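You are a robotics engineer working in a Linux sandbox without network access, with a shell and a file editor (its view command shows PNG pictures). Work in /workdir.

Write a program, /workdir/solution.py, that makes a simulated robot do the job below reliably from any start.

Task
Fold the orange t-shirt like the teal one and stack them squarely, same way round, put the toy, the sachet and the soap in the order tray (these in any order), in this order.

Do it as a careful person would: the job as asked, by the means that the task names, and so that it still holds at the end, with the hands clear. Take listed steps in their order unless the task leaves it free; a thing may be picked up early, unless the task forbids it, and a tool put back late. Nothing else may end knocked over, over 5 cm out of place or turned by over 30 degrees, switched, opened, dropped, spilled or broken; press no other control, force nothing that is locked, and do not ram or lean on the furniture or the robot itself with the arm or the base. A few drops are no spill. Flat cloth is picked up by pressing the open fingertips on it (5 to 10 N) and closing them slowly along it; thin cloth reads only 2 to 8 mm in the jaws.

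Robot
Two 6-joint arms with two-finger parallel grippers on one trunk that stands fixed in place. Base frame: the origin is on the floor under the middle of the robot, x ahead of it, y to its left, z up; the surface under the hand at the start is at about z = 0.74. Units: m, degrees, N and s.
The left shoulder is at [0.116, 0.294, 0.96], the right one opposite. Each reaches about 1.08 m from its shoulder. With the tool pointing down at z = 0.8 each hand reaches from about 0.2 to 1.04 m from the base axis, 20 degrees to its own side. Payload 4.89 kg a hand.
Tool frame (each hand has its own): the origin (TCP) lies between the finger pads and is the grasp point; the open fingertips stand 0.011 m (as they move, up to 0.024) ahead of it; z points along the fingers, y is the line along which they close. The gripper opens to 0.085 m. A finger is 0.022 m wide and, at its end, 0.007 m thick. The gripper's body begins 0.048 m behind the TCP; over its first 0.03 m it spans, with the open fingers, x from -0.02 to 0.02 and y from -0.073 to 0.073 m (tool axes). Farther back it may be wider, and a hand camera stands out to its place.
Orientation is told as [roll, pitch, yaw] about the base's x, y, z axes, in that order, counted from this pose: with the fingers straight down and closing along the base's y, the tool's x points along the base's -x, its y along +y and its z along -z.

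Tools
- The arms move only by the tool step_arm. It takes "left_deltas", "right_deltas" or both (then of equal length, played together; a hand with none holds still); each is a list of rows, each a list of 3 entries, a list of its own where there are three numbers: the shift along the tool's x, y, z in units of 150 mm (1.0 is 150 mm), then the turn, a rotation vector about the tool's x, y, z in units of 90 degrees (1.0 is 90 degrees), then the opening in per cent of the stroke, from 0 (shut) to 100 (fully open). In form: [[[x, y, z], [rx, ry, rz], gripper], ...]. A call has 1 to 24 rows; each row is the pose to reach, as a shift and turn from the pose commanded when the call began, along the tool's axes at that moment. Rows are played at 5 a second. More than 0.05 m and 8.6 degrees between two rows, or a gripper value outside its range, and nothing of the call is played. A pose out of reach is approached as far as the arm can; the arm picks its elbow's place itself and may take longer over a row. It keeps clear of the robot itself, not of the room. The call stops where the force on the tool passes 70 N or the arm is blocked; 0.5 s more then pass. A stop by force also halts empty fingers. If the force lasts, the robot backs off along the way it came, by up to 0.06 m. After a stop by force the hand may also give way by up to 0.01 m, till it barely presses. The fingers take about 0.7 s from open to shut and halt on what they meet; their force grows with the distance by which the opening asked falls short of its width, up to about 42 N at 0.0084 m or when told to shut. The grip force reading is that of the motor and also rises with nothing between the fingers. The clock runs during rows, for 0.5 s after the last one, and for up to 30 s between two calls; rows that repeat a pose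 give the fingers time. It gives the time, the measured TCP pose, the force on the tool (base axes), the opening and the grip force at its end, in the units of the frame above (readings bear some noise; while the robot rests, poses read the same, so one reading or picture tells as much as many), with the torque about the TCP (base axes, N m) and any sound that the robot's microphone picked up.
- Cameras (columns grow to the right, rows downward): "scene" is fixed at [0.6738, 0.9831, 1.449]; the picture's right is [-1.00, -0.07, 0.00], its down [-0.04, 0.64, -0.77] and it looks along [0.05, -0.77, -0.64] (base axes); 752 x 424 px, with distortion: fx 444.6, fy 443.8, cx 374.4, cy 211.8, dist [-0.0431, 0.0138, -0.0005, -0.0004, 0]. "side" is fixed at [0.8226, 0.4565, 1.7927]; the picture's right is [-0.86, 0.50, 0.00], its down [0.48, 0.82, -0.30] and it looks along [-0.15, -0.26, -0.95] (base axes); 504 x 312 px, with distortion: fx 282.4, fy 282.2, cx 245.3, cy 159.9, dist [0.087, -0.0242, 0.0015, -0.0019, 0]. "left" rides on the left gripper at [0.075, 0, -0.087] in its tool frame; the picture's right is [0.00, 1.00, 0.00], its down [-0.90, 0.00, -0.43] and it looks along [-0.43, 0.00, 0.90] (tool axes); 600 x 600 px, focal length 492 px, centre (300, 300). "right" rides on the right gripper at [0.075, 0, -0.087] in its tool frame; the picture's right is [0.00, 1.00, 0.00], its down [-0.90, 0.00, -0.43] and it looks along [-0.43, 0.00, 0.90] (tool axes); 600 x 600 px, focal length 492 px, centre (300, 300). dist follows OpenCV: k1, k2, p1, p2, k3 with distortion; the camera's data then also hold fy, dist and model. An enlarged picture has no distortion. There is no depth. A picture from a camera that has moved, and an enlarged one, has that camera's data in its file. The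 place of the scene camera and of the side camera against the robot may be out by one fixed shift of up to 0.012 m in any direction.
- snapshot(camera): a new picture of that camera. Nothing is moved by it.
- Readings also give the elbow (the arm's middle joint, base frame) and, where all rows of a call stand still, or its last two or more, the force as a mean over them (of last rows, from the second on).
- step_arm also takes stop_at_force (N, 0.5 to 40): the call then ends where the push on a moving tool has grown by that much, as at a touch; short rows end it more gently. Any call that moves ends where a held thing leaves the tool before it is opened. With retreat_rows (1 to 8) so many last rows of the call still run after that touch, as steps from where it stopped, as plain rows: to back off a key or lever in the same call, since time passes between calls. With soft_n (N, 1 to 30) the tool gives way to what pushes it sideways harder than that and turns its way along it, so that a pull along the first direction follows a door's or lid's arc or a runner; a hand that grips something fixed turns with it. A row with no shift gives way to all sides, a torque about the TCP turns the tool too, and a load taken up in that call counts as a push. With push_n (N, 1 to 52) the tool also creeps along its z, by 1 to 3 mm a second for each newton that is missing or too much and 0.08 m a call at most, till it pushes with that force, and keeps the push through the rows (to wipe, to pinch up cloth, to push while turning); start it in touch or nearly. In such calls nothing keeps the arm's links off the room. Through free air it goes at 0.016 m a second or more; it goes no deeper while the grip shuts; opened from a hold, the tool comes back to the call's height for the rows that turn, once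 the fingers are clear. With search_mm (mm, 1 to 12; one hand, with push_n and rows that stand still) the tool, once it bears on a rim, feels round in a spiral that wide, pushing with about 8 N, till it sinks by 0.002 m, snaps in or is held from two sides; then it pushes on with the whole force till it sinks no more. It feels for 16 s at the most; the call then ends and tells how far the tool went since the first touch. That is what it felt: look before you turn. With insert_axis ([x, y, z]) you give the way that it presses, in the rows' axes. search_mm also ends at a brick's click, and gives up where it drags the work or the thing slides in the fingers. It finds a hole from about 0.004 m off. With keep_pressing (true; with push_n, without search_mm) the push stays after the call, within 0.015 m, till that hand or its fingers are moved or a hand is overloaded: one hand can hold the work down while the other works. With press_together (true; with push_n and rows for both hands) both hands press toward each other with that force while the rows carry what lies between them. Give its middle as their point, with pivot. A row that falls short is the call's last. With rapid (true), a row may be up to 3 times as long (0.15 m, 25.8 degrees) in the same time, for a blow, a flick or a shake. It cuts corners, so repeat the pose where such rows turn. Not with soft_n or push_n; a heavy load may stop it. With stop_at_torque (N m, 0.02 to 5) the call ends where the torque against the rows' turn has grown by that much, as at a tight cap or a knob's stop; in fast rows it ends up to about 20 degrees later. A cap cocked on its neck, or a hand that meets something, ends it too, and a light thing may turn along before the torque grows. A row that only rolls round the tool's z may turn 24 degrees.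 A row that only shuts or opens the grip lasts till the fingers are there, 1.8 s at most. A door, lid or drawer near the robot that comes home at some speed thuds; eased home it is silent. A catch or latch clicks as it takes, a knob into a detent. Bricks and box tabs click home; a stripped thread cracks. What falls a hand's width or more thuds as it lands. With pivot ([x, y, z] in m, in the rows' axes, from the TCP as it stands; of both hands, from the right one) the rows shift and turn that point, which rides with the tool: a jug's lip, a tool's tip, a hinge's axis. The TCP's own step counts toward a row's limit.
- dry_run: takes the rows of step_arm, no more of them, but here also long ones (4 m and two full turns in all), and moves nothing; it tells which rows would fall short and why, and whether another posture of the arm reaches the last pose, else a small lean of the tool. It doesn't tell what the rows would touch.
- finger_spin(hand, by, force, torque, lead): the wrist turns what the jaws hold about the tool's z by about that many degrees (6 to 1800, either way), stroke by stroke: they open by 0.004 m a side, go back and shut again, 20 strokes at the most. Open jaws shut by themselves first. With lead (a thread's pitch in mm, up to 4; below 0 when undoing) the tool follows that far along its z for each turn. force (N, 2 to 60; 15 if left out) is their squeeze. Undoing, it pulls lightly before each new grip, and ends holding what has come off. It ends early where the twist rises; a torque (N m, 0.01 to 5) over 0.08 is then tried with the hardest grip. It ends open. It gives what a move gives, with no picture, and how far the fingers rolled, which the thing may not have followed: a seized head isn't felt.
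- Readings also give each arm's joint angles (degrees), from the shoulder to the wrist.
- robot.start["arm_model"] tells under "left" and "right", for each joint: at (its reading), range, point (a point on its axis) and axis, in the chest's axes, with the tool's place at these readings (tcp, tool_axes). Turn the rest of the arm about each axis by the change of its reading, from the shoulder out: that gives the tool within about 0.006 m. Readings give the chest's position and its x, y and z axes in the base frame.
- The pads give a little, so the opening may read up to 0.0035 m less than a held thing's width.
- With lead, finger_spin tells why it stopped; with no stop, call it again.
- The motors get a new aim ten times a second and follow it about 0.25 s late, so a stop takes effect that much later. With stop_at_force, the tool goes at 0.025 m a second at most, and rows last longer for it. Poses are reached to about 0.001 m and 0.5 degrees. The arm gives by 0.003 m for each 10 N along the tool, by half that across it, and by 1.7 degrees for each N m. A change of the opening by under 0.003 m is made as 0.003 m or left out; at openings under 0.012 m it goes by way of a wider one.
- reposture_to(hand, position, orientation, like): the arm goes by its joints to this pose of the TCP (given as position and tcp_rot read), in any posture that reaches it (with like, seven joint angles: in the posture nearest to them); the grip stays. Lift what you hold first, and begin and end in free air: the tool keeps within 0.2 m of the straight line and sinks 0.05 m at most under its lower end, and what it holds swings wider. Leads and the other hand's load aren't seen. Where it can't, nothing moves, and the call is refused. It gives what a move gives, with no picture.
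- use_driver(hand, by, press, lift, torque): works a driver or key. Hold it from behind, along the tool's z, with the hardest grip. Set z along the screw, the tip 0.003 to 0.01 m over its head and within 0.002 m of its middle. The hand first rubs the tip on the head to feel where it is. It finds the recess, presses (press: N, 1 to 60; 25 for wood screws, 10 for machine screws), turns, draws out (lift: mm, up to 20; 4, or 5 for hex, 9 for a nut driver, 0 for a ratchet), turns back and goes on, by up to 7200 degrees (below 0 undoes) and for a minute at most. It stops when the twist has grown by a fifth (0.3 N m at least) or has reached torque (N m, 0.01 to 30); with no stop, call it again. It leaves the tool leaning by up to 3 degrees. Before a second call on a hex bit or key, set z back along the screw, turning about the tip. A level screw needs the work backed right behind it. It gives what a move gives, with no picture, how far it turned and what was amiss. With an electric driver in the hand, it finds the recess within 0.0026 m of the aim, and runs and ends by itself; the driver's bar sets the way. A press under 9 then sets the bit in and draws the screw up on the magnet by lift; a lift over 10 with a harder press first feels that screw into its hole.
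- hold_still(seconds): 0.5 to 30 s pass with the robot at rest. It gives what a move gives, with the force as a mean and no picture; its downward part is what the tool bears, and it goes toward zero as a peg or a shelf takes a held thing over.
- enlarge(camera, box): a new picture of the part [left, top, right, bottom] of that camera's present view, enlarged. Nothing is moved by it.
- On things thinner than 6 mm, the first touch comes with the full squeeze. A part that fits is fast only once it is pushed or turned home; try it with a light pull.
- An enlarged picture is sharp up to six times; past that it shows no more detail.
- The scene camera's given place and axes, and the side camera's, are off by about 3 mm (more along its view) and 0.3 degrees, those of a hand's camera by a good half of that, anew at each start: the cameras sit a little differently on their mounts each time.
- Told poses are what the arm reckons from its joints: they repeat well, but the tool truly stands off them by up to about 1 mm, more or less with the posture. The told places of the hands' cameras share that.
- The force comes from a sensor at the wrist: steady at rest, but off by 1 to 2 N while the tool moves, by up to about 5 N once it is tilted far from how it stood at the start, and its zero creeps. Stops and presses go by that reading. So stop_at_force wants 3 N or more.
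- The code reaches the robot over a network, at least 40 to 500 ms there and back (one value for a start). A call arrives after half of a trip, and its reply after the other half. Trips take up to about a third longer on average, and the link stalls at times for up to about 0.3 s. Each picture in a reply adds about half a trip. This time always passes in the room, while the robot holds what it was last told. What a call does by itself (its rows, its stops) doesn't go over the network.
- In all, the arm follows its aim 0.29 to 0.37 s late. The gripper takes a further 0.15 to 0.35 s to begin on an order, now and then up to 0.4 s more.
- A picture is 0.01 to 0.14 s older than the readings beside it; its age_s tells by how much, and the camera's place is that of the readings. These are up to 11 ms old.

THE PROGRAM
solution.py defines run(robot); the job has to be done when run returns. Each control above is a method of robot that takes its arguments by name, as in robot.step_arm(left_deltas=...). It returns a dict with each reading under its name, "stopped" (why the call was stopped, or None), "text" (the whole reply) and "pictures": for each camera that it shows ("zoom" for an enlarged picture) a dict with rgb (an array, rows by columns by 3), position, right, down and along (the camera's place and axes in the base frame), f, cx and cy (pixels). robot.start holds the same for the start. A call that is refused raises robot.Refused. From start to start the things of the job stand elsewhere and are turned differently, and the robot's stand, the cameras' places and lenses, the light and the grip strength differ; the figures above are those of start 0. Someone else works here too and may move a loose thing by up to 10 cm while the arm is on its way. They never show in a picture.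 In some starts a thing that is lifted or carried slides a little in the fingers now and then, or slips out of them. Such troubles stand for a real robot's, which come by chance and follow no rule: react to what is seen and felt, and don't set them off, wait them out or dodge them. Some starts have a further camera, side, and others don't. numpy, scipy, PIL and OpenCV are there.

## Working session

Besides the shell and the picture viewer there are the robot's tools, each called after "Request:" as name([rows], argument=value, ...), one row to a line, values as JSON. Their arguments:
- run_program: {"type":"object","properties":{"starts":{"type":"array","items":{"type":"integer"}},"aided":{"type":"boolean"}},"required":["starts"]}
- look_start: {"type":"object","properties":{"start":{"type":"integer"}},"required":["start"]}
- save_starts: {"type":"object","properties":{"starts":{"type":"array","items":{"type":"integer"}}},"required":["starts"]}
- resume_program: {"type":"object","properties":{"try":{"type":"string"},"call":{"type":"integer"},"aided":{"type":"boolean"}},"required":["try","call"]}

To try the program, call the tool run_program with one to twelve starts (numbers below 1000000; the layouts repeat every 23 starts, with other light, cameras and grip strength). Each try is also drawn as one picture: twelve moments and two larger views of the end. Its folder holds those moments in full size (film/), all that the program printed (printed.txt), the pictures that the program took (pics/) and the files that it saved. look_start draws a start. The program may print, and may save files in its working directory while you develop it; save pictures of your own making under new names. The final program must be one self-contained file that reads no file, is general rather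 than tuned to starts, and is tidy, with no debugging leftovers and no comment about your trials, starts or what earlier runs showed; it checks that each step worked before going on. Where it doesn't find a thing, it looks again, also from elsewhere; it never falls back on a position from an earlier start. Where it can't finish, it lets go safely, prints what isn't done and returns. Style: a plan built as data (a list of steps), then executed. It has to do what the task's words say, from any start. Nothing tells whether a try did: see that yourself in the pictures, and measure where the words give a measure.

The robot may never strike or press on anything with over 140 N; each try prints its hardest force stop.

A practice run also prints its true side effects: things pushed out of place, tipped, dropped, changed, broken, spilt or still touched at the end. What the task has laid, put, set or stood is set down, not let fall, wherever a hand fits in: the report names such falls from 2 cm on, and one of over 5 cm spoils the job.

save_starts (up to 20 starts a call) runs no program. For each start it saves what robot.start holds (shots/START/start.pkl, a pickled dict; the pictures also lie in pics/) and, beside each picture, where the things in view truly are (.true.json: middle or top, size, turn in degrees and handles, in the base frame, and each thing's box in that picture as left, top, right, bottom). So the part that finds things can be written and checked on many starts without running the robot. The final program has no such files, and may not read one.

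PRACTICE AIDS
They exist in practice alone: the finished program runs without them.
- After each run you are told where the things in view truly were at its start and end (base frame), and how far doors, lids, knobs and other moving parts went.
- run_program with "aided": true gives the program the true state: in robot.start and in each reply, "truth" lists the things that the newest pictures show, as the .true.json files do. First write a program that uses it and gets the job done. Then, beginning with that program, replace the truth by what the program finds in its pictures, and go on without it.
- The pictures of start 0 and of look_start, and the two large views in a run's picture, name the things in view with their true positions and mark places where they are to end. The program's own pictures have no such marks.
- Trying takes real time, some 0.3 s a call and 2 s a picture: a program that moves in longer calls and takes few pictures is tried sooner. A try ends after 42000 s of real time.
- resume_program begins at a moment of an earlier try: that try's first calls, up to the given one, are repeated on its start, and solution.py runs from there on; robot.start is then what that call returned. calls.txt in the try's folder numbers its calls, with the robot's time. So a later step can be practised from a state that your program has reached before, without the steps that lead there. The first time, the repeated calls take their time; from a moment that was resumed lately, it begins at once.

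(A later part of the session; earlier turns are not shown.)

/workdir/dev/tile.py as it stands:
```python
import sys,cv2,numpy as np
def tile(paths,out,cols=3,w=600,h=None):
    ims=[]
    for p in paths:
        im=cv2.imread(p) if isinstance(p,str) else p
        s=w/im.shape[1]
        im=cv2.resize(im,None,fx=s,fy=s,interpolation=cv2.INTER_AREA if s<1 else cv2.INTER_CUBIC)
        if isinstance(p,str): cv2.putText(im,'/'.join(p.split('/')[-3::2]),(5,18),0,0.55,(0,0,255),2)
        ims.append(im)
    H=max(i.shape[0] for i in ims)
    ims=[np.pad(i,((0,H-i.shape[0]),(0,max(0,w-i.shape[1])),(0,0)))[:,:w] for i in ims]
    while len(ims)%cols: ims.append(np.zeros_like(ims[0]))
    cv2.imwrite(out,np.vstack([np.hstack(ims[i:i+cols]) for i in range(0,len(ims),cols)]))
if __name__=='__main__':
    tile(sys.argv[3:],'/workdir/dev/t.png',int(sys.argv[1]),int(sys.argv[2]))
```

```bash
cd /workdir; cat src/b_boxes.py; sed -n 1,95p src/b_cloth.py; cat src/d_*.py
```

```text
# ---------------------------------------------------------------- solid things in pictures

PILE_TOP = TABLE + 0.04
PILE_HALF = vec(0.122, 0.1075)

# Length and width of a thing, and the heights over the table between which its colour shows.
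SHAPES = {
    "teal": (0.235, 0.210, 0.027, 0.035),
    "tray": (0.150, 0.150, 0.003, 0.035),
    "toy": (0.068, 0.031, 0.008, 0.014),
    "sachet": (0.060, 0.042, 0.004, 0.014),
    "soap": (0.062, 0.038, 0.002, 0.021),
}


class Box:
    """The rectangle round a footprint."""

    def __init__(self, points):
        centre, size, angle = cv2.minAreaRect(np.asarray(points, np.float32))
        self.centre, self.length, self.width = vec(*centre), max(size), min(size)
        self.yaw = wrap(angle if size[0] >= size[1] else angle + 90, 180)

    def corners(self):
        along, aside = way(self.yaw) * self.length / 2, across(way(self.yaw)) * self.width / 2
        return self.centre + np.array([along + aside, along - aside, -along - aside, -along + aside])

    def misfit(self, name):
        length, width = SHAPES[name][:2]
        return max(abs(self.length / length - 1), abs(self.width / width - 1))


def cast(picture, pixels, z):
    """Where the rays through these pixels of a hand camera meet the plane at height z."""
    x, y = (pixels[:, 0] - picture["cx"]) / picture["f"], (pixels[:, 1] - picture["cy"]) / picture["f"]
    rays = picture["along"] + x[:, None] * picture["right"] + y[:, None] * picture["down"]
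    reach = (z - picture["position"][2]) / np.minimum(rays[:, 2], -0.05)
    return (picture["position"] + reach[:, None] * rays)[:, :2].astype(np.float32)


def find_box(picture, name, tolerance, base=TABLE):
    """The patch of a thing's colour whose footprint comes closest to its size, or None."""
    gap = 0.007 * picture["f"] / (picture["position"][2] - base)
    mask = morph(morph(coloured(picture["rgb"], name), cv2.MORPH_OPEN, 1), cv2.MORPH_CLOSE, gap)
    boxes = []
    for contour in cv2.findContours(mask.astype(np.uint8), cv2.RETR_EXTERNAL, cv2.CHAIN_APPROX_SIMPLE)[0]:
        if cv2.contourArea(contour) > 60:
            pixels = cv2.convexHull(contour)[:, 0] + 0.5
            low, high = (cv2.convexHull(1000 * cast(picture, pixels, base + z)) for z in SHAPES[name][2:])
            area, footprint = cv2.intersectConvexConvex(low, high)
            if area > 0:
                boxes.append(Box(footprint[:, 0] / 1000))
    best = min(boxes, key=lambda box: box.misfit(name), default=None)
    return best if best and best.misfit(name) < tolerance else None


def collar_marks(picture, box, heading):
    """How strongly the seams of a collar show at that end of the teal shirt."""
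    grid = Grid(box.centre - 0.15, box.centre + 0.15, 0.001)
    rgb, _ = grid.view(picture, PILE_TOP)
    shade = np.log(rgb.max(2).astype(np.float32) + 8)
    lines = cv2.GaussianBlur(shade, (0, 0), 5) - cv2.GaussianBlur(shade, (0, 0), 1.5)
    run, aside = (grid.xy - box.centre) @ way(heading), (grid.xy - box.centre) @ across(way(heading))
    patch = morph(coloured(rgb, "teal"), cv2.MORPH_ERODE, 12) & (run > 0.04) & (run < 0.088) & (np.abs(aside) < 0.055)
    return np.sqrt(np.mean(lines[patch] ** 2)) if patch.any() else 0.0


# ---------------------------------------------------------------- cloth in pictures

class Tip:
    """A pointed corner of the cloth's outline."""

    def __init__(self, point, out, angle, quality, index):
        self.point, self.out, self.angle, self.quality, self.index = point, out, angle, quality, index


class Cloth:
    """The shirt as one picture shows it, drawn on a level raster."""

    STEP = 0.002

    def __init__(self, picture, grid, z):
        self.grid = grid
        self.rgb, self.seen = grid.view(picture, z)
        share, _ = grid.view(picture, z, coloured(picture["rgb"], "orange").astype(np.float32))
        self.plain = largest(morph(share > 0.5, cv2.MORPH_OPEN, 0.002 / grid.cell))
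        self.mask = ndimage.binary_fill_holes(morph(self.plain, cv2.MORPH_CLOSE, 0.002 / grid.cell))
        self.area = self.mask.sum() * grid.cell ** 2
        self.rim = self.even_rim() if self.area > 2e-4 else None

    def even_rim(self):
        """The outline, counter-clockwise and evenly spaced."""
        rim = ndimage.gaussian_filter1d(outline(self.grid, self.mask), 1.5, axis=0, mode="wrap")
        if cv2.contourArea(rim.astype(np.float32), oriented=True) < 0:
            rim = rim[::-1]
        rim = np.vstack([rim, rim[:1]])
        run = np.concatenate([[0], np.cumsum(np.linalg.norm(np.diff(rim, axis=0), axis=1))])
        return np.stack([np.interp(np.arange(0, run[-1], self.STEP), run, c) for c in rim.T], 1)

    def creases(self):
        """How steeply the shading changes, per centimetre, inside the cloth."""
        inside = morph(self.plain, cv2.MORPH_ERODE, 0.003 / self.grid.cell).astype(np.float32)
        sigma = 0.003 / self.grid.cell
        shade = np.log(self.rgb[..., 0].astype(np.float32) + 8)
        shade = cv2.GaussianBlur(shade * inside, (0, 0), sigma) / (cv2.GaussianBlur(inside, (0, 0), sigma) + 1e-6)
        return np.hypot(*np.gradient(shade)) * 0.01 / self.grid.cell, inside > 0

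    def tips(self, arm=10):
        """Corners of the outline; crisp corners of smooth cloth get the best quality."""
        rim, count = self.rim, len(self.rim)
        ahead, behind = np.roll(rim, -arm, 0) - rim, np.roll(rim, arm, 0) - rim
        angle = np.degrees(np.arctan2(ahead[:, 0] * behind[:, 1] - ahead[:, 1] * behind[:, 0],
                                      np.sum(ahead * behind, 1))) % 360
        steep, inside = self.creases()
        found = []
        for i in np.flatnonzero((angle == ndimage.minimum_filter1d(angle, 2 * arm + 1, mode="wrap")) & (angle < 135)):
            sides = [rim[(i + s * np.arange(2, arm + 1)) % count] for s in (1, -1)]
            ways = [unit(side[-1] - side[0]) for side in sides]
            opening = math.degrees(math.acos(np.clip(ways[0] @ ways[1], -1, 1)))
            out = -unit(unit(ahead[i]) + unit(behind[i]))
            close = rim[(i + np.arange(-3, 4)) % count]
            point = close[np.argmax(close @ out)]
            near = inside & (np.linalg.norm(self.grid.xy - (point - 0.01 * out), axis=2) < 0.022)
            rough = np.sqrt(np.mean(steep[near] ** 2)) if near.any() else 1.0
            quality = np.clip((135 - opening) / 40, 0, 1) * np.clip(1.25 - 4 * rough, 0.15, 1)
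            found.append(Tip(point, out, opening, quality, i))
        return found

    def is_cut_off(self):
        """Whether the cloth runs out of the picture."""
        return np.any(morph(self.mask, cv2.MORPH_DILATE, 2) & ~self.seen)

    def print_area(self):
        """Area of the picture on the shirt's front that shows."""
        holes = morph(self.mask & ~self.plain, cv2.MORPH_OPEN, 0.002 / self.grid.cell)
        return holes.sum() * self.grid.cell ** 2

    def overhang(self, a, b):
        """How far the cloth reaches past the line through two points, on its lesser side."""
        beyond = (self.rim - a) @ across(unit(b - a))
        return max(0.0, min(beyond.max(), -beyond.min()))

    def follow(self, tip, sense, length):
        """The outline from a tip on, in one sense, for a length."""
        return self.rim[(tip.index + sense * np.arange(int(length / self.STEP) + 1)) % len(self.rim)]

    def between(self, a, b):
        """Sense and length of the shorter way along the outline from one tip to another."""
        steps = (b.index - a.index + len(self.rim) // 2) % len(self.rim) - len(self.rim) // 2
        return (1 if steps > 0 else -1), abs(steps) * self.STEP

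    def profile(self, tip, sense, length):
        """Run along, and depth inside, the chord of a stretch of the outline."""
        path = self.follow(tip, sense, length) - tip.point
        along = unit(path[-1])
        return path @ along, path @ across(along) * sense

    def is_flank(self, cuff, hem):
        """Whether the outline runs from a cuff's upper corner along cuff and side seam to the hem's corner."""
        span = np.linalg.norm(hem.point - cuff.point)


# ---------------------------------------------------------------- looking for things

CAMERA_PLACE = vec(0.075, 0.0, -0.087)
CAMERA_ALONG = unit(vec(-0.43, 0.0, 0.90))
CAMERA_SLANT = 25.5
LOOKOUTS = [(0.75, 0.33), (0.55, 0.40), (0.95, 0.30), (0.75, 0.60), (0.75, 0.05), (0.40, 0.15), (0.95, -0.10)]


def viewing(hand, target, distance, yaw=None):
    """A pose from which the hand's camera sees a point from as steeply above as the arm allows."""
    for slant in np.arange(0.0, 61.0, 5.0):
        axes = tool(outward(hand, target) if yaw is None else yaw, slant - CAMERA_SLANT)
        position = target - axes @ (distance * CAMERA_ALONG + CAMERA_PLACE)
        if reaches(hand, position, axes):
            break
    return position, axes, 100.0


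def clear_of_table(arms, hand, height=0.13):
    """A first waypoint straight up, for a hand that stands low."""
    position = arms.position[hand]
    return [(at(position, TABLE + height),)] if position[2] < TABLE + height - 0.02 else []


def look_at(arms, xy, distance):
    """A picture of a place on the table, taken by the left hand."""
    arms.hurry({"left": clear_of_table(arms, "left") + [viewing("left", at(xy, TABLE), distance)]})
    return arms.picture("left")


def search(arms, name, hint=None):
    """Finds a thing roughly: where it was last seen, or else from one lookout after another."""
    for xy in ([] if hint is None else [hint]) + LOOKOUTS:
        box = find_box(look_at(arms, xy, 0.55), name, 0.45)
        if box:
            return box
    raise Trouble("the %s is nowhere to be seen" % name)


def measure(arms, name, distance, hint=None):
    """Finds a thing and looks at it squarely from close by; returns its footprint and that picture."""
    for _ in range(4):
        hint = search(arms, name).centre if hint is None else hint
        picture = look_at(arms, hint, distance)
        box = find_box(picture, name, 0.45)
        if box and box.misfit(name) < 0.2 and np.linalg.norm(box.centre - hint) < 0.1 * distance:
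            return box, picture
        hint = (box or search(arms, name, hint)).centre
    raise Trouble("the %s cannot be made out clearly" % name)
```

```bash
cd /workdir; cat src/e_*.py
```

```text
# ---------------------------------------------------------------- opening the shirt

# The shirt's pattern: how far its points lie from the middle line, and how far from the hem.
LENGTH = 0.465
HEM_HALF, CUFF_HALF = 0.173, 0.264
CUFF_RUN = 0.355
FLANK_SLANT, SHOULDER_SLANT = 14.3, 18.0
FOLD_HALF = 0.097
DRAG_SKEW = 9.0
WORK = Grid((0.15, -0.85), (1.3, 0.35), 0.001)


class Frame:
    """Axes on the table: the run goes along the shirt toward its collar, the reach across it."""

    def __init__(self, origin, along, out):
        self.origin, self.along, self.out = origin, along, out

    def place(self, run, reach):
        return self.origin + run * self.along + reach * self.out

    def read(self, points):
        return (points - self.origin) @ self.along, (points - self.origin) @ self.out


def park(job, hand):
    """A route to where a hand is out of the other's way."""
    return clear_of_table(job.arms, hand) + [(vec(job.near + 0.04, job.left - 0.12 + 0.3 * SIDE[hand], 1.09), tool(), 100)]


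def find_pile(job):
    """Measures where the teal shirt lies and which way its collar points."""
    box, picture = measure(job.arms, "teal", 0.5, job.pile.origin if job.pile else None)
    heading = max((box.yaw + turn for turn in (0, 90, 180, 270)),
                  key=lambda heading: collar_marks(picture, box, heading) + 0.005 * math.cos(math.radians(heading)))
    job.pile = Frame(box.centre, way(heading), across(way(heading)))
    log("PILE", box.centre, heading)
    return box


def find_room(job):
    """Marks out the free part of the table, to the right of the pile."""
    job.arms.hurry({"right": park(job, "right")})
    front, right = find_pile(job).corners().min(0)
    job.edge, job.near, job.left = front - 0.03, np.clip(front + 0.01, 0.48, 0.64), min(right - 0.06, 0.12)


def look_at_shirt(job, height=0.003):
    """The whole shirt as the right hand sees it from high up."""
    arms, aim = job.arms, vec(min(job.near + 0.05, 0.62), job.left - 0.28)
    others = [aim + vec(0.0, -0.3), aim + vec(-0.12, 0.15)]
    for _ in range(4):
        arms.hurry({"right": clear_of_table(arms, "right") + [(at(aim, TABLE + 0.59), tool(), 100)], "left": park(job, "left")})
        cloth = Cloth(arms.picture("right"), WORK, TABLE + height)
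        if cloth.area < 0.008:
            aim = others.pop(0) if others else aim
        elif cloth.area > 0.05 and abs(cloth.middle()[1] - aim[1]) > 0.09 and -0.6 < cloth.middle()[1] < 0.0:
            aim = vec(aim[0], cloth.middle()[1])
        else:
            break
    if cloth.area < 0.008:
        raise Trouble("the orange shirt is nowhere to be seen")
    log("LOOK area", cloth.area, "print", cloth.print_area() * 1e4)
    return cloth


def look_at_heap(job, cloth):
    """A closer look, for a shirt that lies in a heap."""
    tips = at(cloth.middle() - vec(0.02, 0.0), TABLE + 0.29)
    axes = next((axes for axes in (tipped(0.0, lean * way(outward("right", tips))) for lean in np.arange(0.0, 40.0, 2.5))
                 if reaches("right", tips, axes)), None)
    if axes is None:
        return cloth
    job.arms.hurry({"right": [(tips + 0.02 * UP, axes, 100)], "left": [(vec(0.55, 0.42, 1.08),)]})
    closer = Cloth(job.arms.picture("right"), WORK, TABLE + 0.003)
    return closer if closer.area > 0.6 * cloth.area and not closer.is_cut_off() else cloth


def look_at_pile(job):
    """What the left hand sees of the orange shirt on the pile and round it."""
    arms, centre = job.arms, job.pile.origin
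    arms.hurry({"right": [(arms.position["right"] + 0.04 * UP,)] + park(job, "right"),
                "left": [(arms.position["left"] + 0.04 * UP,), (np.maximum(arms.position["left"], (0.4, 0.3, TABLE + 0.28)),)]})
    return Cloth(look_at(arms, centre, 0.5), Grid(centre - 0.25, centre + 0.25, 0.001), PILE_TOP + 0.014)


def lay_in_lane(job):
    """Lifts the cloth that the hands hold and lays it out on the free part of the table."""
    arms, hands = job.arms, holders(job.arms)
    for free in set(HANDS) - set(hands):
        arms.hurry({free: [(arms.position[free] + 0.05 * UP, None, 100), (vec(job.near + 0.05, 0.5 * SIDE[free] - 0.1, 1.1), tool())]})
    span = np.linalg.norm((arms.position["left"] - arms.position["right"])[:2]) if len(hands) == 2 else 0.0
    yaws = {h: outward(h, arms.position[h]) + 9 * SIDE[h] - Posture(h, *arms.pose(h)).roll[0] for h in hands}
    upright = {h: UPRIGHT for h in hands}
    route = {h: [(at(arms.position[h], max(arms.position[h][2], TABLE + 0.3)),)] for h in hands}
    for x, height in ((job.near, 0.42), (min(job.near + 0.38, 0.9), 0.02)):
        tips = bar(vec(x, job.left - 0.25), height, 90, span)
        for h, chosen in holding({h: tips[h] for h in hands}, yaws, upright, upright).items():
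            route[h].append(shut_at(tips[h], *chosen))
    arms.move(route, swing=14)


def fetch(job, cloth):
    """Pinches the shirt with one hand, away from its rim and from the pile's, and brings it to the free part of the table."""
    arms = job.arms
    run, reach = job.pile.read(cloth.grid.xy)
    off_rim = np.abs(np.maximum(np.abs(run) - PILE_HALF[0], np.abs(reach) - PILE_HALF[1]))
    score = np.minimum(ndimage.distance_transform_edt(cloth.mask) * cloth.grid.cell, 0.05) + np.minimum(off_rim, 0.04) + run / 100
    spot = cloth.grid.place(np.unravel_index(np.argmax(score * cloth.mask), score.shape))
    hand = "left" if spot[1] > 0 else "right"
    axes = tipped(*holding({hand: at(spot, TABLE)}, {hand: outward(hand, spot)}, {hand: UPRIGHT}, {hand: UPRIGHT})[hand])
    low = tcp_over(at(spot, TABLE), axes, 50.0)
    arms.hurry({hand: [(low + 0.11 * UP, axes, 50.0)], OTHER[hand]: park(job, OTHER[hand])})
    arms.move({hand: [(low,)]}, stop_at_force=5)
    arms.move({hand: [(None, None, 0.0, 6), (None, None, 0.0)]})
    if not holders(arms):
        raise Trouble("the fingers did not catch the cloth")
    lay_in_lane(job)
    open_hands(arms)


def just_tried(job, *tips):
    return sum(any(np.linalg.norm(tip.point - place) < 0.06 for place in job.tried) for tip in tips)


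def keeps_face(cloth, left, right):
    """Whether the same face stays up when the cloth is dragged away from the robot by these two points."""
    return (cloth.grid.xy[cloth.mask].mean(0) - right) @ across(left - right) > 0


def front_is_up(cloth):
    """The picture on the front shows unless the cloth lies doubled over it."""
    return cloth.print_area() > 0.5e-4 or cloth.area < 0.125


def flank_holds(job, cloth, tips, hand):
    """Cuff and hem corner of one side, the cuff for the given hand; first those that lay the shirt on its front."""
    def merit(pair):
        cuff, hem = pair
        return cuff.quality + hem.quality + 2 * (keeps_face(cloth, cuff.point, hem.point) != front_is_up(cloth))

    flanks = [(a, b) for a, b in itertools.permutations(tips, 2) if cloth.area > 0.10
              and min(a.quality, b.quality) > 0.15 and just_tried(job, a, b) < 2 and cloth.is_flank(a, b)]
    for cuff, hem in sorted(flanks, key=merit, reverse=True):
        yield "flank", hand, {hand: cuff, OTHER[hand]: hem}


def shoulder_holds(job, cloth, tips, hand):
    """A cuff, for the given hand, and the far collar point."""
    pairs = [(a, b) for a, b in itertools.permutations(tips, 2) if just_tried(job, a, b) < 2 and cloth.is_shoulders(a, b)]
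    for cuff, collar in sorted(pairs, key=lambda pair: -pair[0].quality - pair[1].quality):
        yield "shoulders", hand, {hand: cuff, OTHER[hand]: collar}


def corner_holds(job, cloth, tips):
    """Any two corners: the crisper, the farther apart and the more on one side of the cloth, the better."""
    def merit(pair):
        a, b = pair
        return (sum(min(t.quality, 0.45) / 0.45 for t in pair) + 5 * min(np.linalg.norm(a.point - b.point), 0.3)
                - 40 * cloth.area * cloth.overhang(a.point, b.point) - (0.0, 0.1, 1.0)[just_tried(job, a, b)]
                - abs(wrap(bearing(a.point - b.point) - 90)) / 600 - (a.point[0] + b.point[0]) / 4)

    pairs = [(a, b) for a, b in itertools.permutations(tips, 2) if np.linalg.norm(a.point - b.point) > 0.14]
    for left, right in sorted(pairs, key=merit, reverse=True):
        yield "corners", None, {"left": left, "right": right}


def choose_hold(job, cloth):
    """The most useful pair of corners that both hands can take, as pinches, and the way to lay the shirt out by them; or None."""
    tips = [tip for tip in cloth.tips() if tip.point[0] > job.edge]
    log("tips", [(np.round(t.point, 3).tolist(), round(t.angle), round(float(t.quality), 2)) for t in tips])
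    for kind, cuff_hand, corners in itertools.chain(
            flank_holds(job, cloth, tips, "left"), shoulder_holds(job, cloth, tips, "left"), shoulder_holds(job, cloth, tips, "right"),
            flank_holds(job, cloth, tips, "right"), corner_holds(job, cloth, tips)):
        pinches = {h: CornerPinch(corners[h].point, corners[h].out, 0.015, 40.0) for h in HANDS}
        heading = heading_of(spots_of(pinches))
        if abs(heading - 90) > 120:
            continue
        if kind == "flank":
            slant = -FLANK_SLANT if keeps_face(cloth, corners["left"].point, corners["right"].point) else FLANK_SLANT
            turns = {h: 90 + SIDE[cuff_hand] * (slant - 6) - heading for h in HANDS}
            lay = partial(drape, turns=turns, cuff_hand=cuff_hand)
        else:
            turns = {h: wrap(90 * SIDE[h] - bearing(pinches[h].out)) for h in HANDS}
            lay = partial(spread, turns=turns, cuff_hand=cuff_hand)
        if plan_pinches(pinches, turns):
            log("HOLD", kind + str(cuff_hand)[0], [p.point.round(3).tolist() for p in pinches.values()], [round(p.yaw) for p in pinches.values()], turns)
            return pinches, lay
    return None


def spread(job, hold, turns, cuff_hand):
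    """Lifts the shirt, draws it taut between the hands and lays it out away from the robot.

    A hand that holds a cuff stays behind the one at the collar, so that the body hangs and falls straight."""
    side = SIDE.get(cuff_hand, 0.0)
    depth, y = (0.43, job.left - 0.24 + 0.03 * side) if cuff_hand else (0.42, job.left - 0.30)
    end = vec(min(job.near + depth - 0.03, 0.97), y, TABLE + 0.011)
    start = vec(end[0] - depth - 0.09, y, TABLE + depth)
    level, aslant = way(SHOULDER_SLANT * side)

    def station(part, span):
        up, ahead = way(90 * part)
        half = span / 2 * vec(-aslant * ahead, level, -aslant * up)
        return {h: start + part * (end - start) + SIDE[h] * half for h in HANDS}

    hold.swing_to(station(0.0, max(np.linalg.norm(hold.grips["left"] - hold.grips["right"]) - 0.02, 0.2)), turns, swing=14)
    hold.carry(station(0.0, 0.6), stop_at_force=3.5)
    span = np.linalg.norm(np.subtract(*hold.tips().values())) - 0.015
    log("taut", span)
    hold.carry(station(0.04, span), station(0.5, span), station(1.0, span))
    hold.let_go()
    job.tried = [tips[:2] for tips in station(1.0, span).values()]


def drape(job, hold, turns, cuff_hand):
    """Lays the shirt out by one side and brings that side back over it; with the collar to the left, that is the first fold.

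    It is dragged aslant, toward its hem, so that the collar trails and comes to lie flat."""
    hem_hand, along = OTHER[cuff_hand], way(90 * SIDE[cuff_hand])
    frame = Frame(vec(job.near + FOLD_HALF + CUFF_HALF, job.left - 0.015 - LENGTH / 2) - LENGTH / 2 * along, along, way(0))
    run = {cuff_hand: CUFF_RUN + 0.002, hem_hand: 0.011}
    flap = {cuff_hand: CUFF_HALF - FOLD_HALF - 0.014, hem_hand: HEM_HALF - FOLD_HALF - 0.011}
    laid = {cuff_hand: flap[cuff_hand] - 0.015, hem_hand: flap[hem_hand] - 0.002}
    flat = {h: frame.place(run[h], flap[h]) + vec(0.0, 0.005 * SIDE[h]) for h in HANDS}

    def dragged(height, short, skew=DRAG_SKEW):
        pull = way(-skew * SIDE[cuff_hand])
        higher = {h: (flat[h] - flat[cuff_hand]) @ pull for h in HANDS}
        return {h: at(flat[h] - (short + 0.6 * higher[h]) * pull, TABLE + height + higher[h]) for h in HANDS}

    def folded(part, height):
        return {h: at(frame.place(run[h], -part * laid[h]), TABLE + 0.013 + height * flap[h]) for h in HANDS}

    hold.swing_to(dragged(0.53, 0.66), turns, swing=14)
    hold.carry(dragged(0.40, 0.51), dragged(0.27, 0.32), dragged(0.14, 0.15), dragged(0.14, 0.11, 0.0))
    hold.carry(folded(0.0, 0.8), folded(0.55, 0.52), folded(0.9, 0.18), folded(1.0, 0.0), step=0.035)
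    hold.let_go()
    job.tried = [tips[:2] for tips in folded(1.0, 0.0).values()]
    if cuff_hand == "left":
        job.frame, job.leeway = frame, job.leeway + 0.06


def lay_out(job):
    """Takes the shirt by the best two corners that show and lays it out; by cuff and hem, that makes the first fold too."""
    job.frame = None
    if job.near_pile:
        cloth = look_at_pile(job)
        job.near_pile = np.sum(cloth.mask & (cloth.grid.xy[..., 1] > job.left + 0.04)) * cloth.grid.cell ** 2 > 0.003
        if job.near_pile:
            return fetch(job, cloth)
    cloth = look_at_shirt(job)
    chosen = choose_hold(job, look_at_heap(job, cloth) if cloth.area < 0.055 else cloth)
    if chosen is None:
        return fetch(job, cloth)
    pinches, lay = chosen
    job.tried = [pinch.point for pinch in pinches.values()]
    return lay(job, take(job.arms, pinches, 2))
```

```bash
cd /workdir; cat src/f_*.py src/g_*.py src/h_*.py
```

```text
# ---------------------------------------------------------------- folding and stacking

HEM_BITE, FOLD_BITE = 0.028, 0.03
HEM_BEYOND = 0.014
CUFF_SLACK = 0.02


def within(job, *measures):
    """Whether every deviation is inside its limit; the limits widen a little with each new try at the folds."""
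    return all(abs(deviation) < limit * job.leeway for deviation, limit in measures)


def along_far_fold(cloth, frame):
    """The frame set on the far fold at the hem, as it lies, and how far that fold strays from a straight line."""
    run, _ = frame.read(cloth.rim)
    origin, along, stray = cloth.side(frame.origin, frame.along, frame.out, run.min() + 0.05, run.max() - 0.07)
    frame = Frame(origin, along, -across(along))
    run, reach = frame.read(cloth.rim)
    frame.origin = frame.place(run[reach > -0.08].min(), 0.0)
    return frame, stray


def lies_ready(job):
    """Whether the shirt lies on its front, straight, with the far side folded in as far as it should be."""
    if job.frame is None:
        return False
    cloth = job.cloth = look_at_shirt(job)
    frame, stray = along_far_fold(cloth, job.frame)
    collar = cloth.collar(frame.along)
    cuff = frame.read(cloth.farthest(-frame.out))
    hem = frame.read(cloth.farthest(-frame.out - frame.along))
    corner = frame.read(cloth.farthest(frame.out + frame.along))
    log("READY stray", stray, "collar", None if collar is None else np.array(frame.read(collar)).T.ravel(), "short", sum(corner) - (0 if collar is None else frame.read(collar)[0].mean()), "print", cloth.print_area() * 1e4, "cuff", np.array(cuff), "hem", np.array(hem), "moved", np.array(job.frame.read(frame.origin)), "turn", wrap(bearing(frame.along) - bearing(job.frame.along)))
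    if collar is None or cloth.print_area() > 2e-4:
        return False
    runs, reach = frame.read(collar)
    length, job.half = runs.mean(), -reach.mean()
    job.frame = Frame(frame.place((length - LENGTH) / 2, 0.0), frame.along, frame.out)
    return within(job, (stray, 0.018), (length - LENGTH - 0.02, 0.021), (np.ptp(runs), 0.028), (job.half - FOLD_HALF - 0.004, 0.018),
                  (length - sum(corner) - 0.021, 0.021), (cuff[1] + job.half + CUFF_HALF, 0.035),
                  (hem[1] + FOLD_HALF + HEM_HALF, 0.038), (hem[0] - 0.01, 0.04))


def corner_pinch(cloth, direction, tilt):
    """A pinch at the corner that stands out most in a direction."""
    point = cloth.farthest(direction)
    tips = [tip for tip in cloth.tips() if np.linalg.norm(tip.point - point) < 0.015]
    point, out = (tips[0].point, tips[0].out) if tips else (point, unit(direction))
    return CornerPinch(point, out, 0.015 if tilt == 0 else 0.017, 38.0, tilt)


def take_at(arms, choices, turn=0.0):
    """Takes the cloth with the first pair of pinches that the arms can reach."""
    for pinches in choices:
        if plan_pinches(pinches, {h: turn for h in HANDS}):
            return take(arms, pinches, 3)
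    raise Trouble("the edges of the shirt cannot be reached")


def read_grips(frame, hold):
    """Run and reach of each hand's grip."""
    return (dict(zip(HANDS, both)) for both in frame.read(np.array([hold.grips[h] for h in HANDS])))


def fold_near_side(job):
    """Draws the shirt smooth and toward the robot by its near cuff and hem corner, then folds that side in."""
    cloth, frame = job.cloth, job.frame
    hold = take_at(job.arms, ({"left": corner_pinch(cloth, 0.2 * frame.along - frame.out, tilt),
                               "right": corner_pinch(cloth, -frame.along - frame.out, tilt)} for tilt in (25, 0)))
    runs, grips = read_grips(frame, hold)
    runs = {"left": np.clip(runs["left"], CUFF_RUN - 0.015, CUFF_RUN + 0.01), "right": min(runs["right"], 0.014)}
    grips["right"] = min(grips["right"], -job.half - HEM_HALF + 0.024)
    fold = -2 * np.clip(job.half, FOLD_HALF - 0.001, FOLD_HALF + 0.002) - 0.005
    shift = max(0.04, frame.place(0.0, fold)[0] - max(job.edge + 0.055, 0.505))
    hold.carry(*({h: at(frame.place(runs[h], grips[h] - drawn), TABLE + height) for h in HANDS}
                 for drawn, height in ((0.008, 0.016), (shift, 0.02))), step=0.03)
    flap = {h: fold - grips[h] for h in HANDS}
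    slack, rest = {"left": CUFF_SLACK, "right": -0.004}, {"left": 0.018, "right": 0.008}

    def folded(part, height):
        return {h: at(frame.place(runs[h], fold - shift + part * flap[h] - max(part, 0.0) * slack[h]),
                      TABLE + rest[h] + height * flap[h]) for h in HANDS}

    hold.carry(folded(-0.6, 0.5), folded(0.0, 0.75), folded(0.55, 0.52), folded(0.9, 0.18), folded(1.0, 0.0), step=0.035, lean=-30 * frame.out)
    hold.let_go(0.012 * frame.out)
    log("NEAR fold", fold, "shift", shift)


def lies_square(job, height, length, width):
    """Whether the shirt lies with two straight sides and is of this length and width; sets the frame in its middle."""
    cloth = job.cloth = look_at_shirt(job, height)
    frame = job.frame
    run, _ = frame.read(cloth.rim)
    far, near = (cloth.side(frame.origin, frame.along, out, run.min() + 0.04, run.max() - 0.06) for out in (frame.out, -frame.out))
    along = unit(far[1] + near[1])
    frame = Frame((far[0] + near[0]) / 2, along, -across(along))
    run, reach = frame.read(cloth.rim)
    frame.origin = frame.place((run.min() + run.max()) / 2, 0.0)
    widths = np.array([np.subtract(*sides_near(cloth, frame, end)) @ frame.out for end in (-along, along)])
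    log("SQUARE length", np.ptp(run), "widths", widths, "all", np.ptp(reach), "stray", far[2], near[2], "fill", cloth.area / (np.ptp(run) * np.ptp(reach)), "at", frame.origin, bearing(along), "collar", None if cloth.collar(along) is None else np.array(frame.read(cloth.collar(along))).T.ravel())
    square = cloth.print_area() < 2e-4 and within(
        job, (np.ptp(run) - length, 0.028), (np.abs(widths - width).max(), 0.024), (np.ptp(reach) - width, 0.033),
        (max(far[2], near[2]), 0.017), (1 - cloth.area / (np.ptp(run) * np.ptp(reach)), 0.19))
    if square:
        job.frame, job.length = frame, np.ptp(run)
    return square


def lies_as_strip(job):
    return lies_square(job, 0.008, LENGTH + 0.012, 2 * FOLD_HALF)


def lies_as_packet(job):
    return lies_square(job, 0.014, LENGTH / 2, 2 * FOLD_HALF + 0.008)


def sides_near(cloth, frame, end):
    """The points of the far and of the near side that stand out most, a little way from one end."""
    band = cloth.rim[np.abs(cloth.rim @ end - (cloth.rim @ end).max() + 0.06) < 0.03]
    return band[np.argmax(band @ frame.out)], band[np.argmin(band @ frame.out)]


def end_pinches(cloth, frame, far_hand, bite, thickness, tilt):
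    """Pinches of the end that lies opposite the collar, a little way in from its two sides."""
    far, near = sides_near(cloth, frame, -frame.along)
    return {far_hand: EdgePinch(cloth, far - 0.028 * frame.out, -frame.along, bite, thickness, tilt),
            OTHER[far_hand]: EdgePinch(cloth, near + 0.028 * frame.out, -frame.along, bite, thickness, tilt)}


def fold_in_half(job):
    """Takes the strip by its hem and lays the hem on the collar."""
    cloth, frame = job.cloth, job.frame
    collar = cloth.collar(frame.along)
    goal = (job.length / 2 - 0.008 if collar is None else frame.read(collar)[0].mean()) + HEM_BEYOND - HEM_BITE + 0.003
    hold = take_at(job.arms, (end_pinches(cloth, frame, "right", HEM_BITE, 0.004, tilt) for tilt in (20, 6, 0, -8)))
    runs, grips = read_grips(frame, hold)
    aside = frame.read(sum(sides_near(cloth, frame, frame.along)) / 2)[1] - np.mean(list(grips.values()))

    def station(part, height):
        return {h: at(frame.place(runs[h] + part * (goal - runs[h]), grips[h] + part * aside), TABLE + height) for h in HANDS}

    hold.carry(station(0.02, 0.035), station(0.2, 0.12), station(0.5, 0.17), station(0.78, 0.125), station(0.95, 0.055), station(1.0, 0.018),
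               step=0.04, lean=UPRIGHT)
    hold.let_go(0.012 * frame.along)


def stack(job):
    """Takes the packet by its fold, turns it while it hangs and lays it on the pile with its other face up."""
    cloth, frame = job.cloth, job.frame
    find_pile(job)
    pile, turn = job.pile, wrap(bearing(job.pile.along) - bearing(-frame.along))
    hold = take_at(job.arms, (end_pinches(cloth, frame, "left", FOLD_BITE, 0.009, tilt) for tilt in (10, 20, 0)), turn)
    runs, grips = read_grips(frame, hold)
    fold, top = np.mean(list(runs.values())), PILE_TOP - TABLE
    hang = job.length / 2 - fold

    def station(where, ahead, height):
        return {h: at(where.place(fold + ahead, grips[h]), TABLE + height) for h in HANDS}

    hold.carry(station(frame, 0.0, 0.035), station(frame, 0.2 * hang, 0.55 * hang), station(frame, 0.6 * hang, hang + top + 0.02),
               step=0.04, lean=UPRIGHT)
    yaws = {h: hold.yaws[h] + turn for h in HANDS}
    lead = next((lead for lead in np.arange(0.04, -0.02, -0.005)
                 if ways_to_hold(station(pile, hang + lead, top + hang + 0.03), yaws, hold.wishes, hold.wishes)), -0.02)
    target, job.near_pile = Frame(pile.place(min(lead, 0.0) - 0.003, -0.001), pile.along, pile.out), True
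    hold.swing_to(station(pile, hang + lead, top + hang + 0.03), {h: turn for h in HANDS}, step=0.04)
    job.arms.settle()
    hold.carry(station(target, hang + 0.005, top + hang - 0.015), station(target, 0.6 * hang, top + 0.65 * hang),
               station(target, 0.3 * hang, top + 0.38 * hang), station(target, 0.1 * hang, top + 0.16 * hang),
               station(target, 0.0, top + 0.012), step=0.03)
    hold.let_go(-0.04 * pile.along)


def lies_on_pile(job):
    """Whether the shirt covers the pile edge to edge, with the picture on its front showing."""
    if not job.near_pile:
        return False
    cloth = look_at_pile(job)
    if cloth.rim is None:
        return False
    run, reach = job.pile.read(cloth.rim)
    edges = np.array([[-run.min(), -reach.min()], [run.max(), reach.max()]])
    teal = np.sum(coloured(cloth.rgb, "teal") & ~cloth.mask) * cloth.grid.cell ** 2
    log("STACKED run", run.min(), run.max(), "reach", reach.min(), reach.max(), "size", edges.sum(0), "fill", cloth.area / np.prod(edges.sum(0)), "teal", teal, "print", cloth.print_area() * 1e4, job.arms.picture("scene")["f"])
    return (np.abs(edges - PILE_HALF).max() < 0.025 and np.abs(edges.sum(0) - 2 * PILE_HALF).max() < 0.025
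            and cloth.area > 0.78 * np.prod(edges.sum(0)) and teal < 0.009 and cloth.print_area() > 0.002)


# ---------------------------------------------------------------- small things into the tray

# Where in the tray each of the goods is wanted, from its middle: away from the robot, and to the left.
GOODS = {"soap": (0.034, -0.003), "sachet": (-0.035, 0.034), "toy": (-0.028, -0.041)}
TRAY_FLOOR = 0.004
TRAY_HALF = 0.072
CARRY_HEIGHT = 0.046
GRIP_HEIGHT = 0.005


class Tray:
    """The order tray; its first axis is the one that points away from the robot."""

    def __init__(self, box, heading):
        self.centre, self.heading = box.centre, heading + wrap(box.yaw - heading, 90)
        self.axes = np.array([way(self.heading), across(way(self.heading))])

    def inside(self, points):
        return (np.asarray(points) - self.centre) @ self.axes.T

    def outside(self, place):
        return self.centre + np.asarray(place) @ self.axes

    def holds(self, box):
        return box is not None and np.abs(self.inside(box.corners())).max() < TRAY_HALF + 0.008

    def free_place(self, name, wish, others):
        """The place nearest to the wish with room for a thing and for the fingers at its sides."""
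        grid = Grid((-0.1, -0.1), (0.1, 0.1), 0.001)
        free = (np.abs(grid.xy).max(2) < TRAY_HALF).astype(np.uint8)
        for box in others:
            cv2.fillConvexPoly(free, grid.index(self.inside(box.corners()))[:, ::-1].round().astype(np.int32), 0)
        room = ndimage.distance_transform_edt(free) * grid.cell
        length, width = SHAPES[name][:2]
        run, aside = np.abs(np.mgrid[-40:41, -40:41]) * grid.cell
        shape = (run <= length / 2) & (aside <= width / 2) | (run <= 0.02) & (aside <= width / 2 + 0.008)
        room = cv2.erode(room.astype(np.float32), shape.astype(np.uint8))
        score = np.minimum(room, 0.006) - 0.03 * np.linalg.norm(grid.xy - wish, axis=2)
        return grid.place(np.unravel_index(np.argmax(score), grid.shape))


def lean_for(xy, yaw, least=0.0):
    """The least lean with which the left hand reaches down to a place, and how far behind it the fingers grip."""
    for lean in np.arange(least, 46.0, 2.5):
        behind = 0.017 * np.clip((lean - 10) / 15, 0, 1)
        axes, tips = tool(yaw, lean), at(xy - behind * way(yaw), TABLE + 0.01)
        if all(reaches("left", tips - 0.022 * axes[:, 2] + rise * UP, axes) for rise in (0.0, CARRY_HEIGHT)):
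            break
    return lean, behind


def survey_tray(job):
    """Looks into the tray; returns the footprints of the goods that lie in it."""
    box, picture = measure(job.arms, "tray", 0.30, job.tray.centre if job.tray else None)
    job.tray = Tray(box, job.tray.heading if job.tray else outward("left", box.centre))
    boxes = {name: find_box(picture, name, 0.5, TABLE + TRAY_FLOOR) for name in GOODS}
    return {name: box for name, box in boxes.items() if job.tray.holds(box)}


def hover_over(job, name, lean, behind):
    """Brings the open hand over a thing, following it if it has moved; returns its middle, its heading and tool axes."""
    arms, box = job.arms, search(job.arms, name, job.tray.centre - vec(0.15, 0.0))
    for _ in range(5):
        ahead = outward("left", box.centre)
        yaw = ahead + wrap(box.yaw - ahead, 180)
        axes = tool(yaw, lean_for(box.centre, yaw, lean)[0])
        spot = box.centre - behind * way(yaw)
        arms.hurry({"left": [(tcp_over(at(spot, TABLE + 0.085), axes, 100), axes, 100)]})
        seen = find_box(arms.picture("left"), name, 0.3)
        if seen and np.linalg.norm(seen.centre - box.centre) < 0.012 and abs(wrap(seen.yaw - yaw, 180)) < 8:
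            yaw += wrap(seen.yaw - yaw, 180)
            return seen.centre, yaw, tool(yaw, lean_for(box.centre, yaw, lean)[0])
        box = seen or search(arms, name, box.centre)
    raise Trouble("the %s does not stay in view" % name)


def squeezes(arms, force=1.0):
    """Whether the left hand holds one of the goods."""
    return arms.width["left"] > 0.01 and arms.reply["left_grasp_force"] > force


def pick_up(job, name, lean, behind):
    """Grips a thing no harder than needed and lifts it; returns where its near bottom edge is in tool axes."""
    arms, (length, width) = job.arms, SHAPES[name][:2]
    centre, yaw, axes = hover_over(job, name, lean, behind)
    low = tcp_over(at(centre - behind * way(yaw), TABLE + GRIP_HEIGHT), axes, 100 * width / STROKE)
    job.way_back = (low, axes)
    arms.move({"left": [(low + 0.03 * UP, axes, 100 * (width + 0.013) / STROKE, 4), (None, None, None, 2)]})
    if arms.move({"left": [(low,)]}, stop_at_force=6):
        raise Trouble("the fingers met something beside the %s" % name)
    for asked in np.arange(width - 0.003, 0.012, -0.0035):
        stopped = arms.move({"left": [(None, None, 100 * asked / STROKE)]})
        if not stopped and squeezes(arms, 6.0):
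            arms.move({"left": [(low + CARRY_HEIGHT * UP, None, None, 3)]})
            break
    if not squeezes(arms) or arms.position["left"][2] < low[2] + CARRY_HEIGHT / 2:
        raise Trouble("the %s did not come up" % name)
    return axes.T @ (at(centre - length / 2 * way(yaw), TABLE) - low)


def put_back(job):
    """Brings the thing that the left hand holds back to where it was taken."""
    arms, (low, axes) = job.arms, job.way_back
    arms.move({"left": [(at(arms.position["left"], low[2] + CARRY_HEIGHT),), (low + CARRY_HEIGHT * UP, axes)]}, step=0.03)
    arms.move({"left": [(low + 0.001 * UP,)]}, stop_at_force=4)


def set_down(job, name, place, lean, heel):
    """Carries the held thing low over the rim and lowers it to the tray's floor."""
    arms, tray = job.arms, job.tray
    axes = tool(tray.heading, lean)
    low = at(tray.outside(place - vec(SHAPES[name][0] / 2, 0.0)), TABLE + TRAY_FLOOR + 0.001) - axes @ heel
    arms.move({"left": [(low + (CARRY_HEIGHT - TRAY_FLOOR) * UP, axes)]}, step=0.03)
    if not squeezes(arms):
        raise Trouble("the %s slipped out of the fingers" % name)
    arms.move({"left": [(low,)]}, stop_at_force=4)
    if arms.position["left"][2] > low[2] + 0.012:
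        raise Trouble("the %s met something on its way into the tray" % name)
    open_hands(arms, ["left"])


def put_in_tray(job, name):
    job.arms.hurry({"right": park(job, "right")})
    inside = survey_tray(job)
    if name not in inside:
        place = job.tray.free_place(name, vec(*GOODS[name]), inside.values())
        lean, behind = lean_for(job.tray.outside(place), job.tray.heading)
        log("PLACE", name, place, lean, behind, job.tray.centre, job.tray.heading, list(inside))
        set_down(job, name, place, lean, pick_up(job, name, min(lean, 10.0), behind))


def lies_in_tray(job, name):
    return name in survey_tray(job)


# ---------------------------------------------------------------- the plan

Step = namedtuple("Step", "words act check needs_last tries")


class Job:
    """The arms, and what has been found out about the scene."""

    def __init__(self, robot):
        self.arms = Arms(robot)
        self.mishaps = (Trouble, robot.Refused)
        self.edge, self.near, self.left = 0.42, 0.48, 0.12      # the free part of the table, until it is measured
        self.pile = self.tray = self.cloth = self.frame = None
        self.half = self.length = self.way_back = None
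        self.tried, self.near_pile, self.leeway = [], False, 1.0


def build_plan():
    """The goods are gone through twice, since one may lie in the way of another."""
    shirt = [
        Step("find the teal shirt", find_room, lambda job: job.pile is not None, False, 3),
        Step("lay the orange shirt on its front and fold its far side in", lay_out, lies_ready, True, 24),
        Step("fold its near side in", fold_near_side, lies_as_strip, True, 5),
        Step("fold it in half", fold_in_half, lies_as_packet, True, 5),
        Step("stack it on the teal shirt", stack, lies_on_pile, True, 4),
    ]
    goods = [Step("put the %s in the tray" % name, partial(put_in_tray, name=name), partial(lies_in_tray, name=name), False, 5)
             for name in GOODS]
    return shirt + goods + goods


def let_go_safely(job):
    """Sets down whatever the hands hold and draws them back."""
    arms = job.arms
    try:
        if any(arms.position[h][2] > PILE_TOP + 0.06 for h in holders(arms)):
            lay_in_lane(job)
        elif squeezes(arms) and not holders(arms):
            put_back(job)
    except job.mishaps as trouble:
        print("while letting go: %s" % trouble)
    open_hands(arms)


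def worked(job, step):
    try:
        return step.check(job)
    except job.mishaps as trouble:
        print("%s: %s" % (step.words, trouble))
        log("CHECK", trouble)
        return False


def execute(job, plan):
    """Does and checks step after step; after a failure it goes on from the last result that holds. Returns what isn't done."""
    tries, done, index = [step.tries for step in plan], [False] * len(plan), 0
    while index < len(plan):
        step = plan[index]
        if tries[index] == 0 or step.needs_last and not done[index - 1]:
            index += 1
            continue
        tries[index] -= 1
        log("STEP", index, step.words)
        try:
            step.act(job)
        except job.mishaps as trouble:
            print("%s: %s" % (step.words, trouble))
            log("TROUBLE", trouble)
            let_go_safely(job)
        done[index] = worked(job, step)
        if done[index]:
            index += 1
        elif tries[index]:
            while plan[index].needs_last and not worked(job, plan[index - 1]):
                index -= 1
                done[index] = False
    outcome = {step.words: finished for step, finished in zip(plan, done)}
    return [words for words, finished in outcome.items() if not finished]


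def run(robot):
    job = Job(robot)
    undone = execute(job, build_plan())
    job.arms.hurry({h: park(job, h) for h in HANDS})
    print("not done: " + "; ".join(undone) if undone else "all done")
```

```bash
cd /workdir; cat dev/devkit.py; cat dev/t12.py dev/stk2.py dev/vt.py; ls runs | tail -30
```

```text
# development helpers: logging wrapper round the robot
import time, os, re, pickle, traceback
START = int(re.search(r'start(\d+)', os.getcwd()).group(1)) if 'start' in os.getcwd() else -1
EDGES = {0: .42, 1: .57, 2: .22, 3: .52, 4: .37, 5: .27, 6: .47, 7: .37, 8: .37, 9: .42, 10: .47, 11: .42}
def log(*a):
    with open('log.txt', 'a') as f:
        print(*[np.round(x, 3) if isinstance(x, (np.ndarray, float, np.floating)) else x for x in a], file=f)
class Logged:
    def __init__(self, robot):
        self._r = robot; self.start = robot.start; self.Refused = robot.Refused; self.n = 0; self.t0 = time.time(); self.truth = robot.start.get('truth'); self.t = 0
    def __getattr__(self, name):
        f = getattr(self._r, name)
        def call(**k):
            t0 = time.time(); r = f(**k); self.n += 1
            self.t = r.get('t') or self.t
            if r.get('truth'): self.truth = r['truth']
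            if name == 'step_arm':
                rows = len(k.get('left_deltas') or k.get('right_deltas'))
                s = ' | '.join(f"{h[0]} {np.round(r[h+'_position'],3).tolist()} {[round(x) for x in r[h+'_tcp_rot']]} F{r[h+'_contact_force']} w{r[h+'_width']} g{r[h+'_grasp_force']}" for h in ('left', 'right') if h + '_deltas' in k)
                extra = [l for l in r['text'].split('\n') if l.strip() and not re.match(r'(t:|left_|right_|chest|left joints|right joints)', l)]
                log(f"[{self.n}] {rows}r t={r['t']} real={time.time()-t0:.0f} {s} {'STOP ' + r['stopped'][:90] if r['stopped'] else ''} {extra if extra and not r['stopped'] else ''}".replace(', ', ','))
            elif name in ('snapshot', 'enlarge'):
                log(f"[{self.n}] {name} {k.get('camera')} t={r.get('t')} real={time.time()-t0:.0f}")
                if k.get('camera') in ('scene', 'right'): self.say()
            elif name != 'dry_run':
                log(f"[{self.n}] {name} real={time.time()-t0:.0f} {r['text'][:300]}")
            return r
        return call
    def thing(self, name='orange t-shirt'):
        for t in self.truth or []:
            if t['name'] == name: return t
    def say(self):
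        t = self.thing()
        if t: log('   TRUTH', t.get('own_corners'), 'neck', t.get('neck'), 'open', t.get('lies_open'), 'top', t.get('top_z'))
# per stacking: features before, outline after
exec(open('/workdir/dev/vt.py').read())
G=Grid((0.1,-0.7),(1.2,0.8),0.001); rows=[]
F=lambda x:np.array([float(v) for v in re.findall(r'-?\d+\.?\d*(?:e-?\d+)?',x)])
for d in sum((sorted(glob.glob(f'/workdir/runs/{r}_start*')) for r in sys.argv[1:]),[]):
    cnt={'left':0,'right':0,'scene':0}; pin={}; R={}
    for l in open(d+'/log.txt'):
        m=re.match(r'\[\d+\] snapshot (\w+)',l)
        if m: cnt[m.group(1)]+=1
        if l.startswith('   TRUTH'): N=np.array(eval(re.search(r'neck (\[.*?\])',l).group(1)))
        if l.startswith('PILE'): p=F(l); pile=Frame(p[:2],way(p[2]),across(way(p[2])))
        if l.startswith('pinch'): pin[l.split()[1]]=F(l)[:2]
        if l.startswith('SQUARE'):
            m=re.search(r'at \[(.*?)\] (\S+)',l); a=way(float(m.group(2))); fr=Frame(F(m.group(1)),a,-across(a)); v=F(l)
            if v[0]>0.35:
                c=F(l.split('collar')[1]); R.update(sl=v[0],wh=v[1],wc=v[2],slant=c[2]-c[0] if len(c) else np.nan,nk=(c[1]+c[3])/2 if len(c) else np.nan); sfr=fr
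            else:
                R.update(pw=v[3],pturn=wrap(bearing(fr.along)-bearing(sfr.along))/1000,hem=sfr.read(pin['left'])[0]-sfr.read(pin['right'])[0]); pfr=fr
        if l.startswith('STACKED'):
            R['fold']=pfr.read(pin['right'])[0]-pfr.read(pin['left'])[0]
            R['foldS']=sfr.read(pin['right'])[0]-sfr.read(pin['left'])[0]
            c=Cloth(load(sorted(glob.glob(d+'/pics/*_left.png'))[cnt['left']]),G,0.792)
            run,reach=pile.read(c.rim); lo=(run<-0.06)&(run>-0.11); hi=run>0.03
            R.update(Lf=reach[lo].max(),Rf=reach[lo].min(),Lc=reach[hi].max(),Rc=reach[hi].min(),neck=pile.read(N[:2])[1],r0=run.min(),r1=run.max())
            R['W']=np.ptp(reach); R['skew']=(R['Lc']+R['Rc']-R['Lf']-R['Rf'])/2
            rows.append((d[-12:].replace('start',''),dict(R)))
K=list(rows[0][1]); print(' '*8,*['%6s'%k for k in K])
for n,R in rows: print('%-8s'%n,*['%6.0f'%(1000*R[k]) for k in K])
A=np.array([[R[k] for k in K] for _,R in rows]); A=np.where(np.isnan(A),np.nanmean(A,0),A)
print('mean    ',*['%6.0f'%(1000*x) for x in A.mean(0)]); print('sd      ',*['%6.0f'%(1000*x) for x in A.std(0)])
C=np.corrcoef(A.T)
for k in ('neck','skew','W','r1'): print('%-8s'%k,*['%6.2f'%x for x in C[K.index(k)]])
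pickle.dump((K,A),open('/tmp/t12.pkl','wb'))
# stk2.py RUN cols px starts... : packet and stacked views for every stacking
exec(open('/workdir/dev/vt.py').read())
run=sys.argv[1]; cols=int(sys.argv[2]); px=int(sys.argv[3]); ims=[]
G=Grid((0.1,-0.7),(1.2,0.8),0.001)
for s in sys.argv[4:]:
    d=f'/workdir/runs/{run}_start{s}'; L=open(d+'/log.txt').read().split('\n')
    cnt={'left':0,'right':0,'scene':0}; want=[]
    for l in L:
        m=re.match(r'\[\d+\] snapshot (\w+)',l)
        if m: cnt[m.group(1)]+=1
        if l.startswith('PILE'): pile=[float(x) for x in re.findall(r'-?[\d.]+',l)]
        if l.startswith('STEP 4'): want.append(('right',cnt['right'],0.755,0.34,None))
        if l.startswith('STACKED'): want.append(('left',cnt['left'],0.795,0.34,pile))
    for cam,n,z,size,pile in want:
        f=sorted(glob.glob(d+f'/pics/*_{cam}.png'))[n]
        c=Cloth(load(f),G,z); im,to=show(c,size,px=px); im=np.clip(im*(215/np.percentile(im[...,2],85)),0,255).astype(np.uint8); text(im,f'{s}:{f.split("/")[-1][:3]}',(4,14),(0,0,255),0.5)
        if pile:
            a=way(pile[2]); P=[vec(*pile[:2])+i*0.122*a+j*0.1075*across(a) for i,j in((1,1),(1,-1),(-1,-1),(-1,1))]
            cv2.polylines(im,[np.array([to(p) for p in P])],True,(200,120,0),1,cv2.LINE_AA)
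        ims.append(im)
tile(ims,'/workdir/dev/t.png',cols,px)
import os,re,sys,glob,json,re,pickle; sys.path.insert(0,'/workdir/dev')
import numpy as np, cv2
from vis0 import load
from tile import tile
exec(''.join(open(f).read() for f in sorted(glob.glob('/workdir/src/[a-y]_*.py'))))
def show(c, size=0.6, centre=None, px=450):
    g=c.grid; centre = (c.rim.min(0)+c.rim.max(0))/2 if centre is None else centre
    s=px/size
    to=lambda p:(int(round(px/2-(p[1]-centre[1])*s)),int(round(px/2-(p[0]-centre[0])*s)))
    rr,cc=np.indices((px,px)).astype(np.float32)
    X=centre[0]+(px/2-rr)/s; Y=centre[1]+(px/2-cc)/s
    im=cv2.remap(c.rgb,((Y-g.low[1])/g.cell).astype(np.float32),((X-g.low[0])/g.cell).astype(np.float32),cv2.INTER_LINEAR)[...,::-1].copy()
    return im,to
def text(im,t,q,col=(255,0,0),s=0.4): cv2.putText(im,t,q,0,s,col,1,cv2.LINE_AA)
014_start52
014_start53
014_start54
014_start55
014_start56
014_start57
015_start69
015_start70
015_start71
015_start72
015_start73
015_start74
015_start75
015_start76
015_start77
015_start78
015_start79
015_start80
016_start100
016_start101
016_start102
016_start103
016_start92
016_start93
016_start94
016_start95
016_start96
016_start97
016_start98
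016_start99
```

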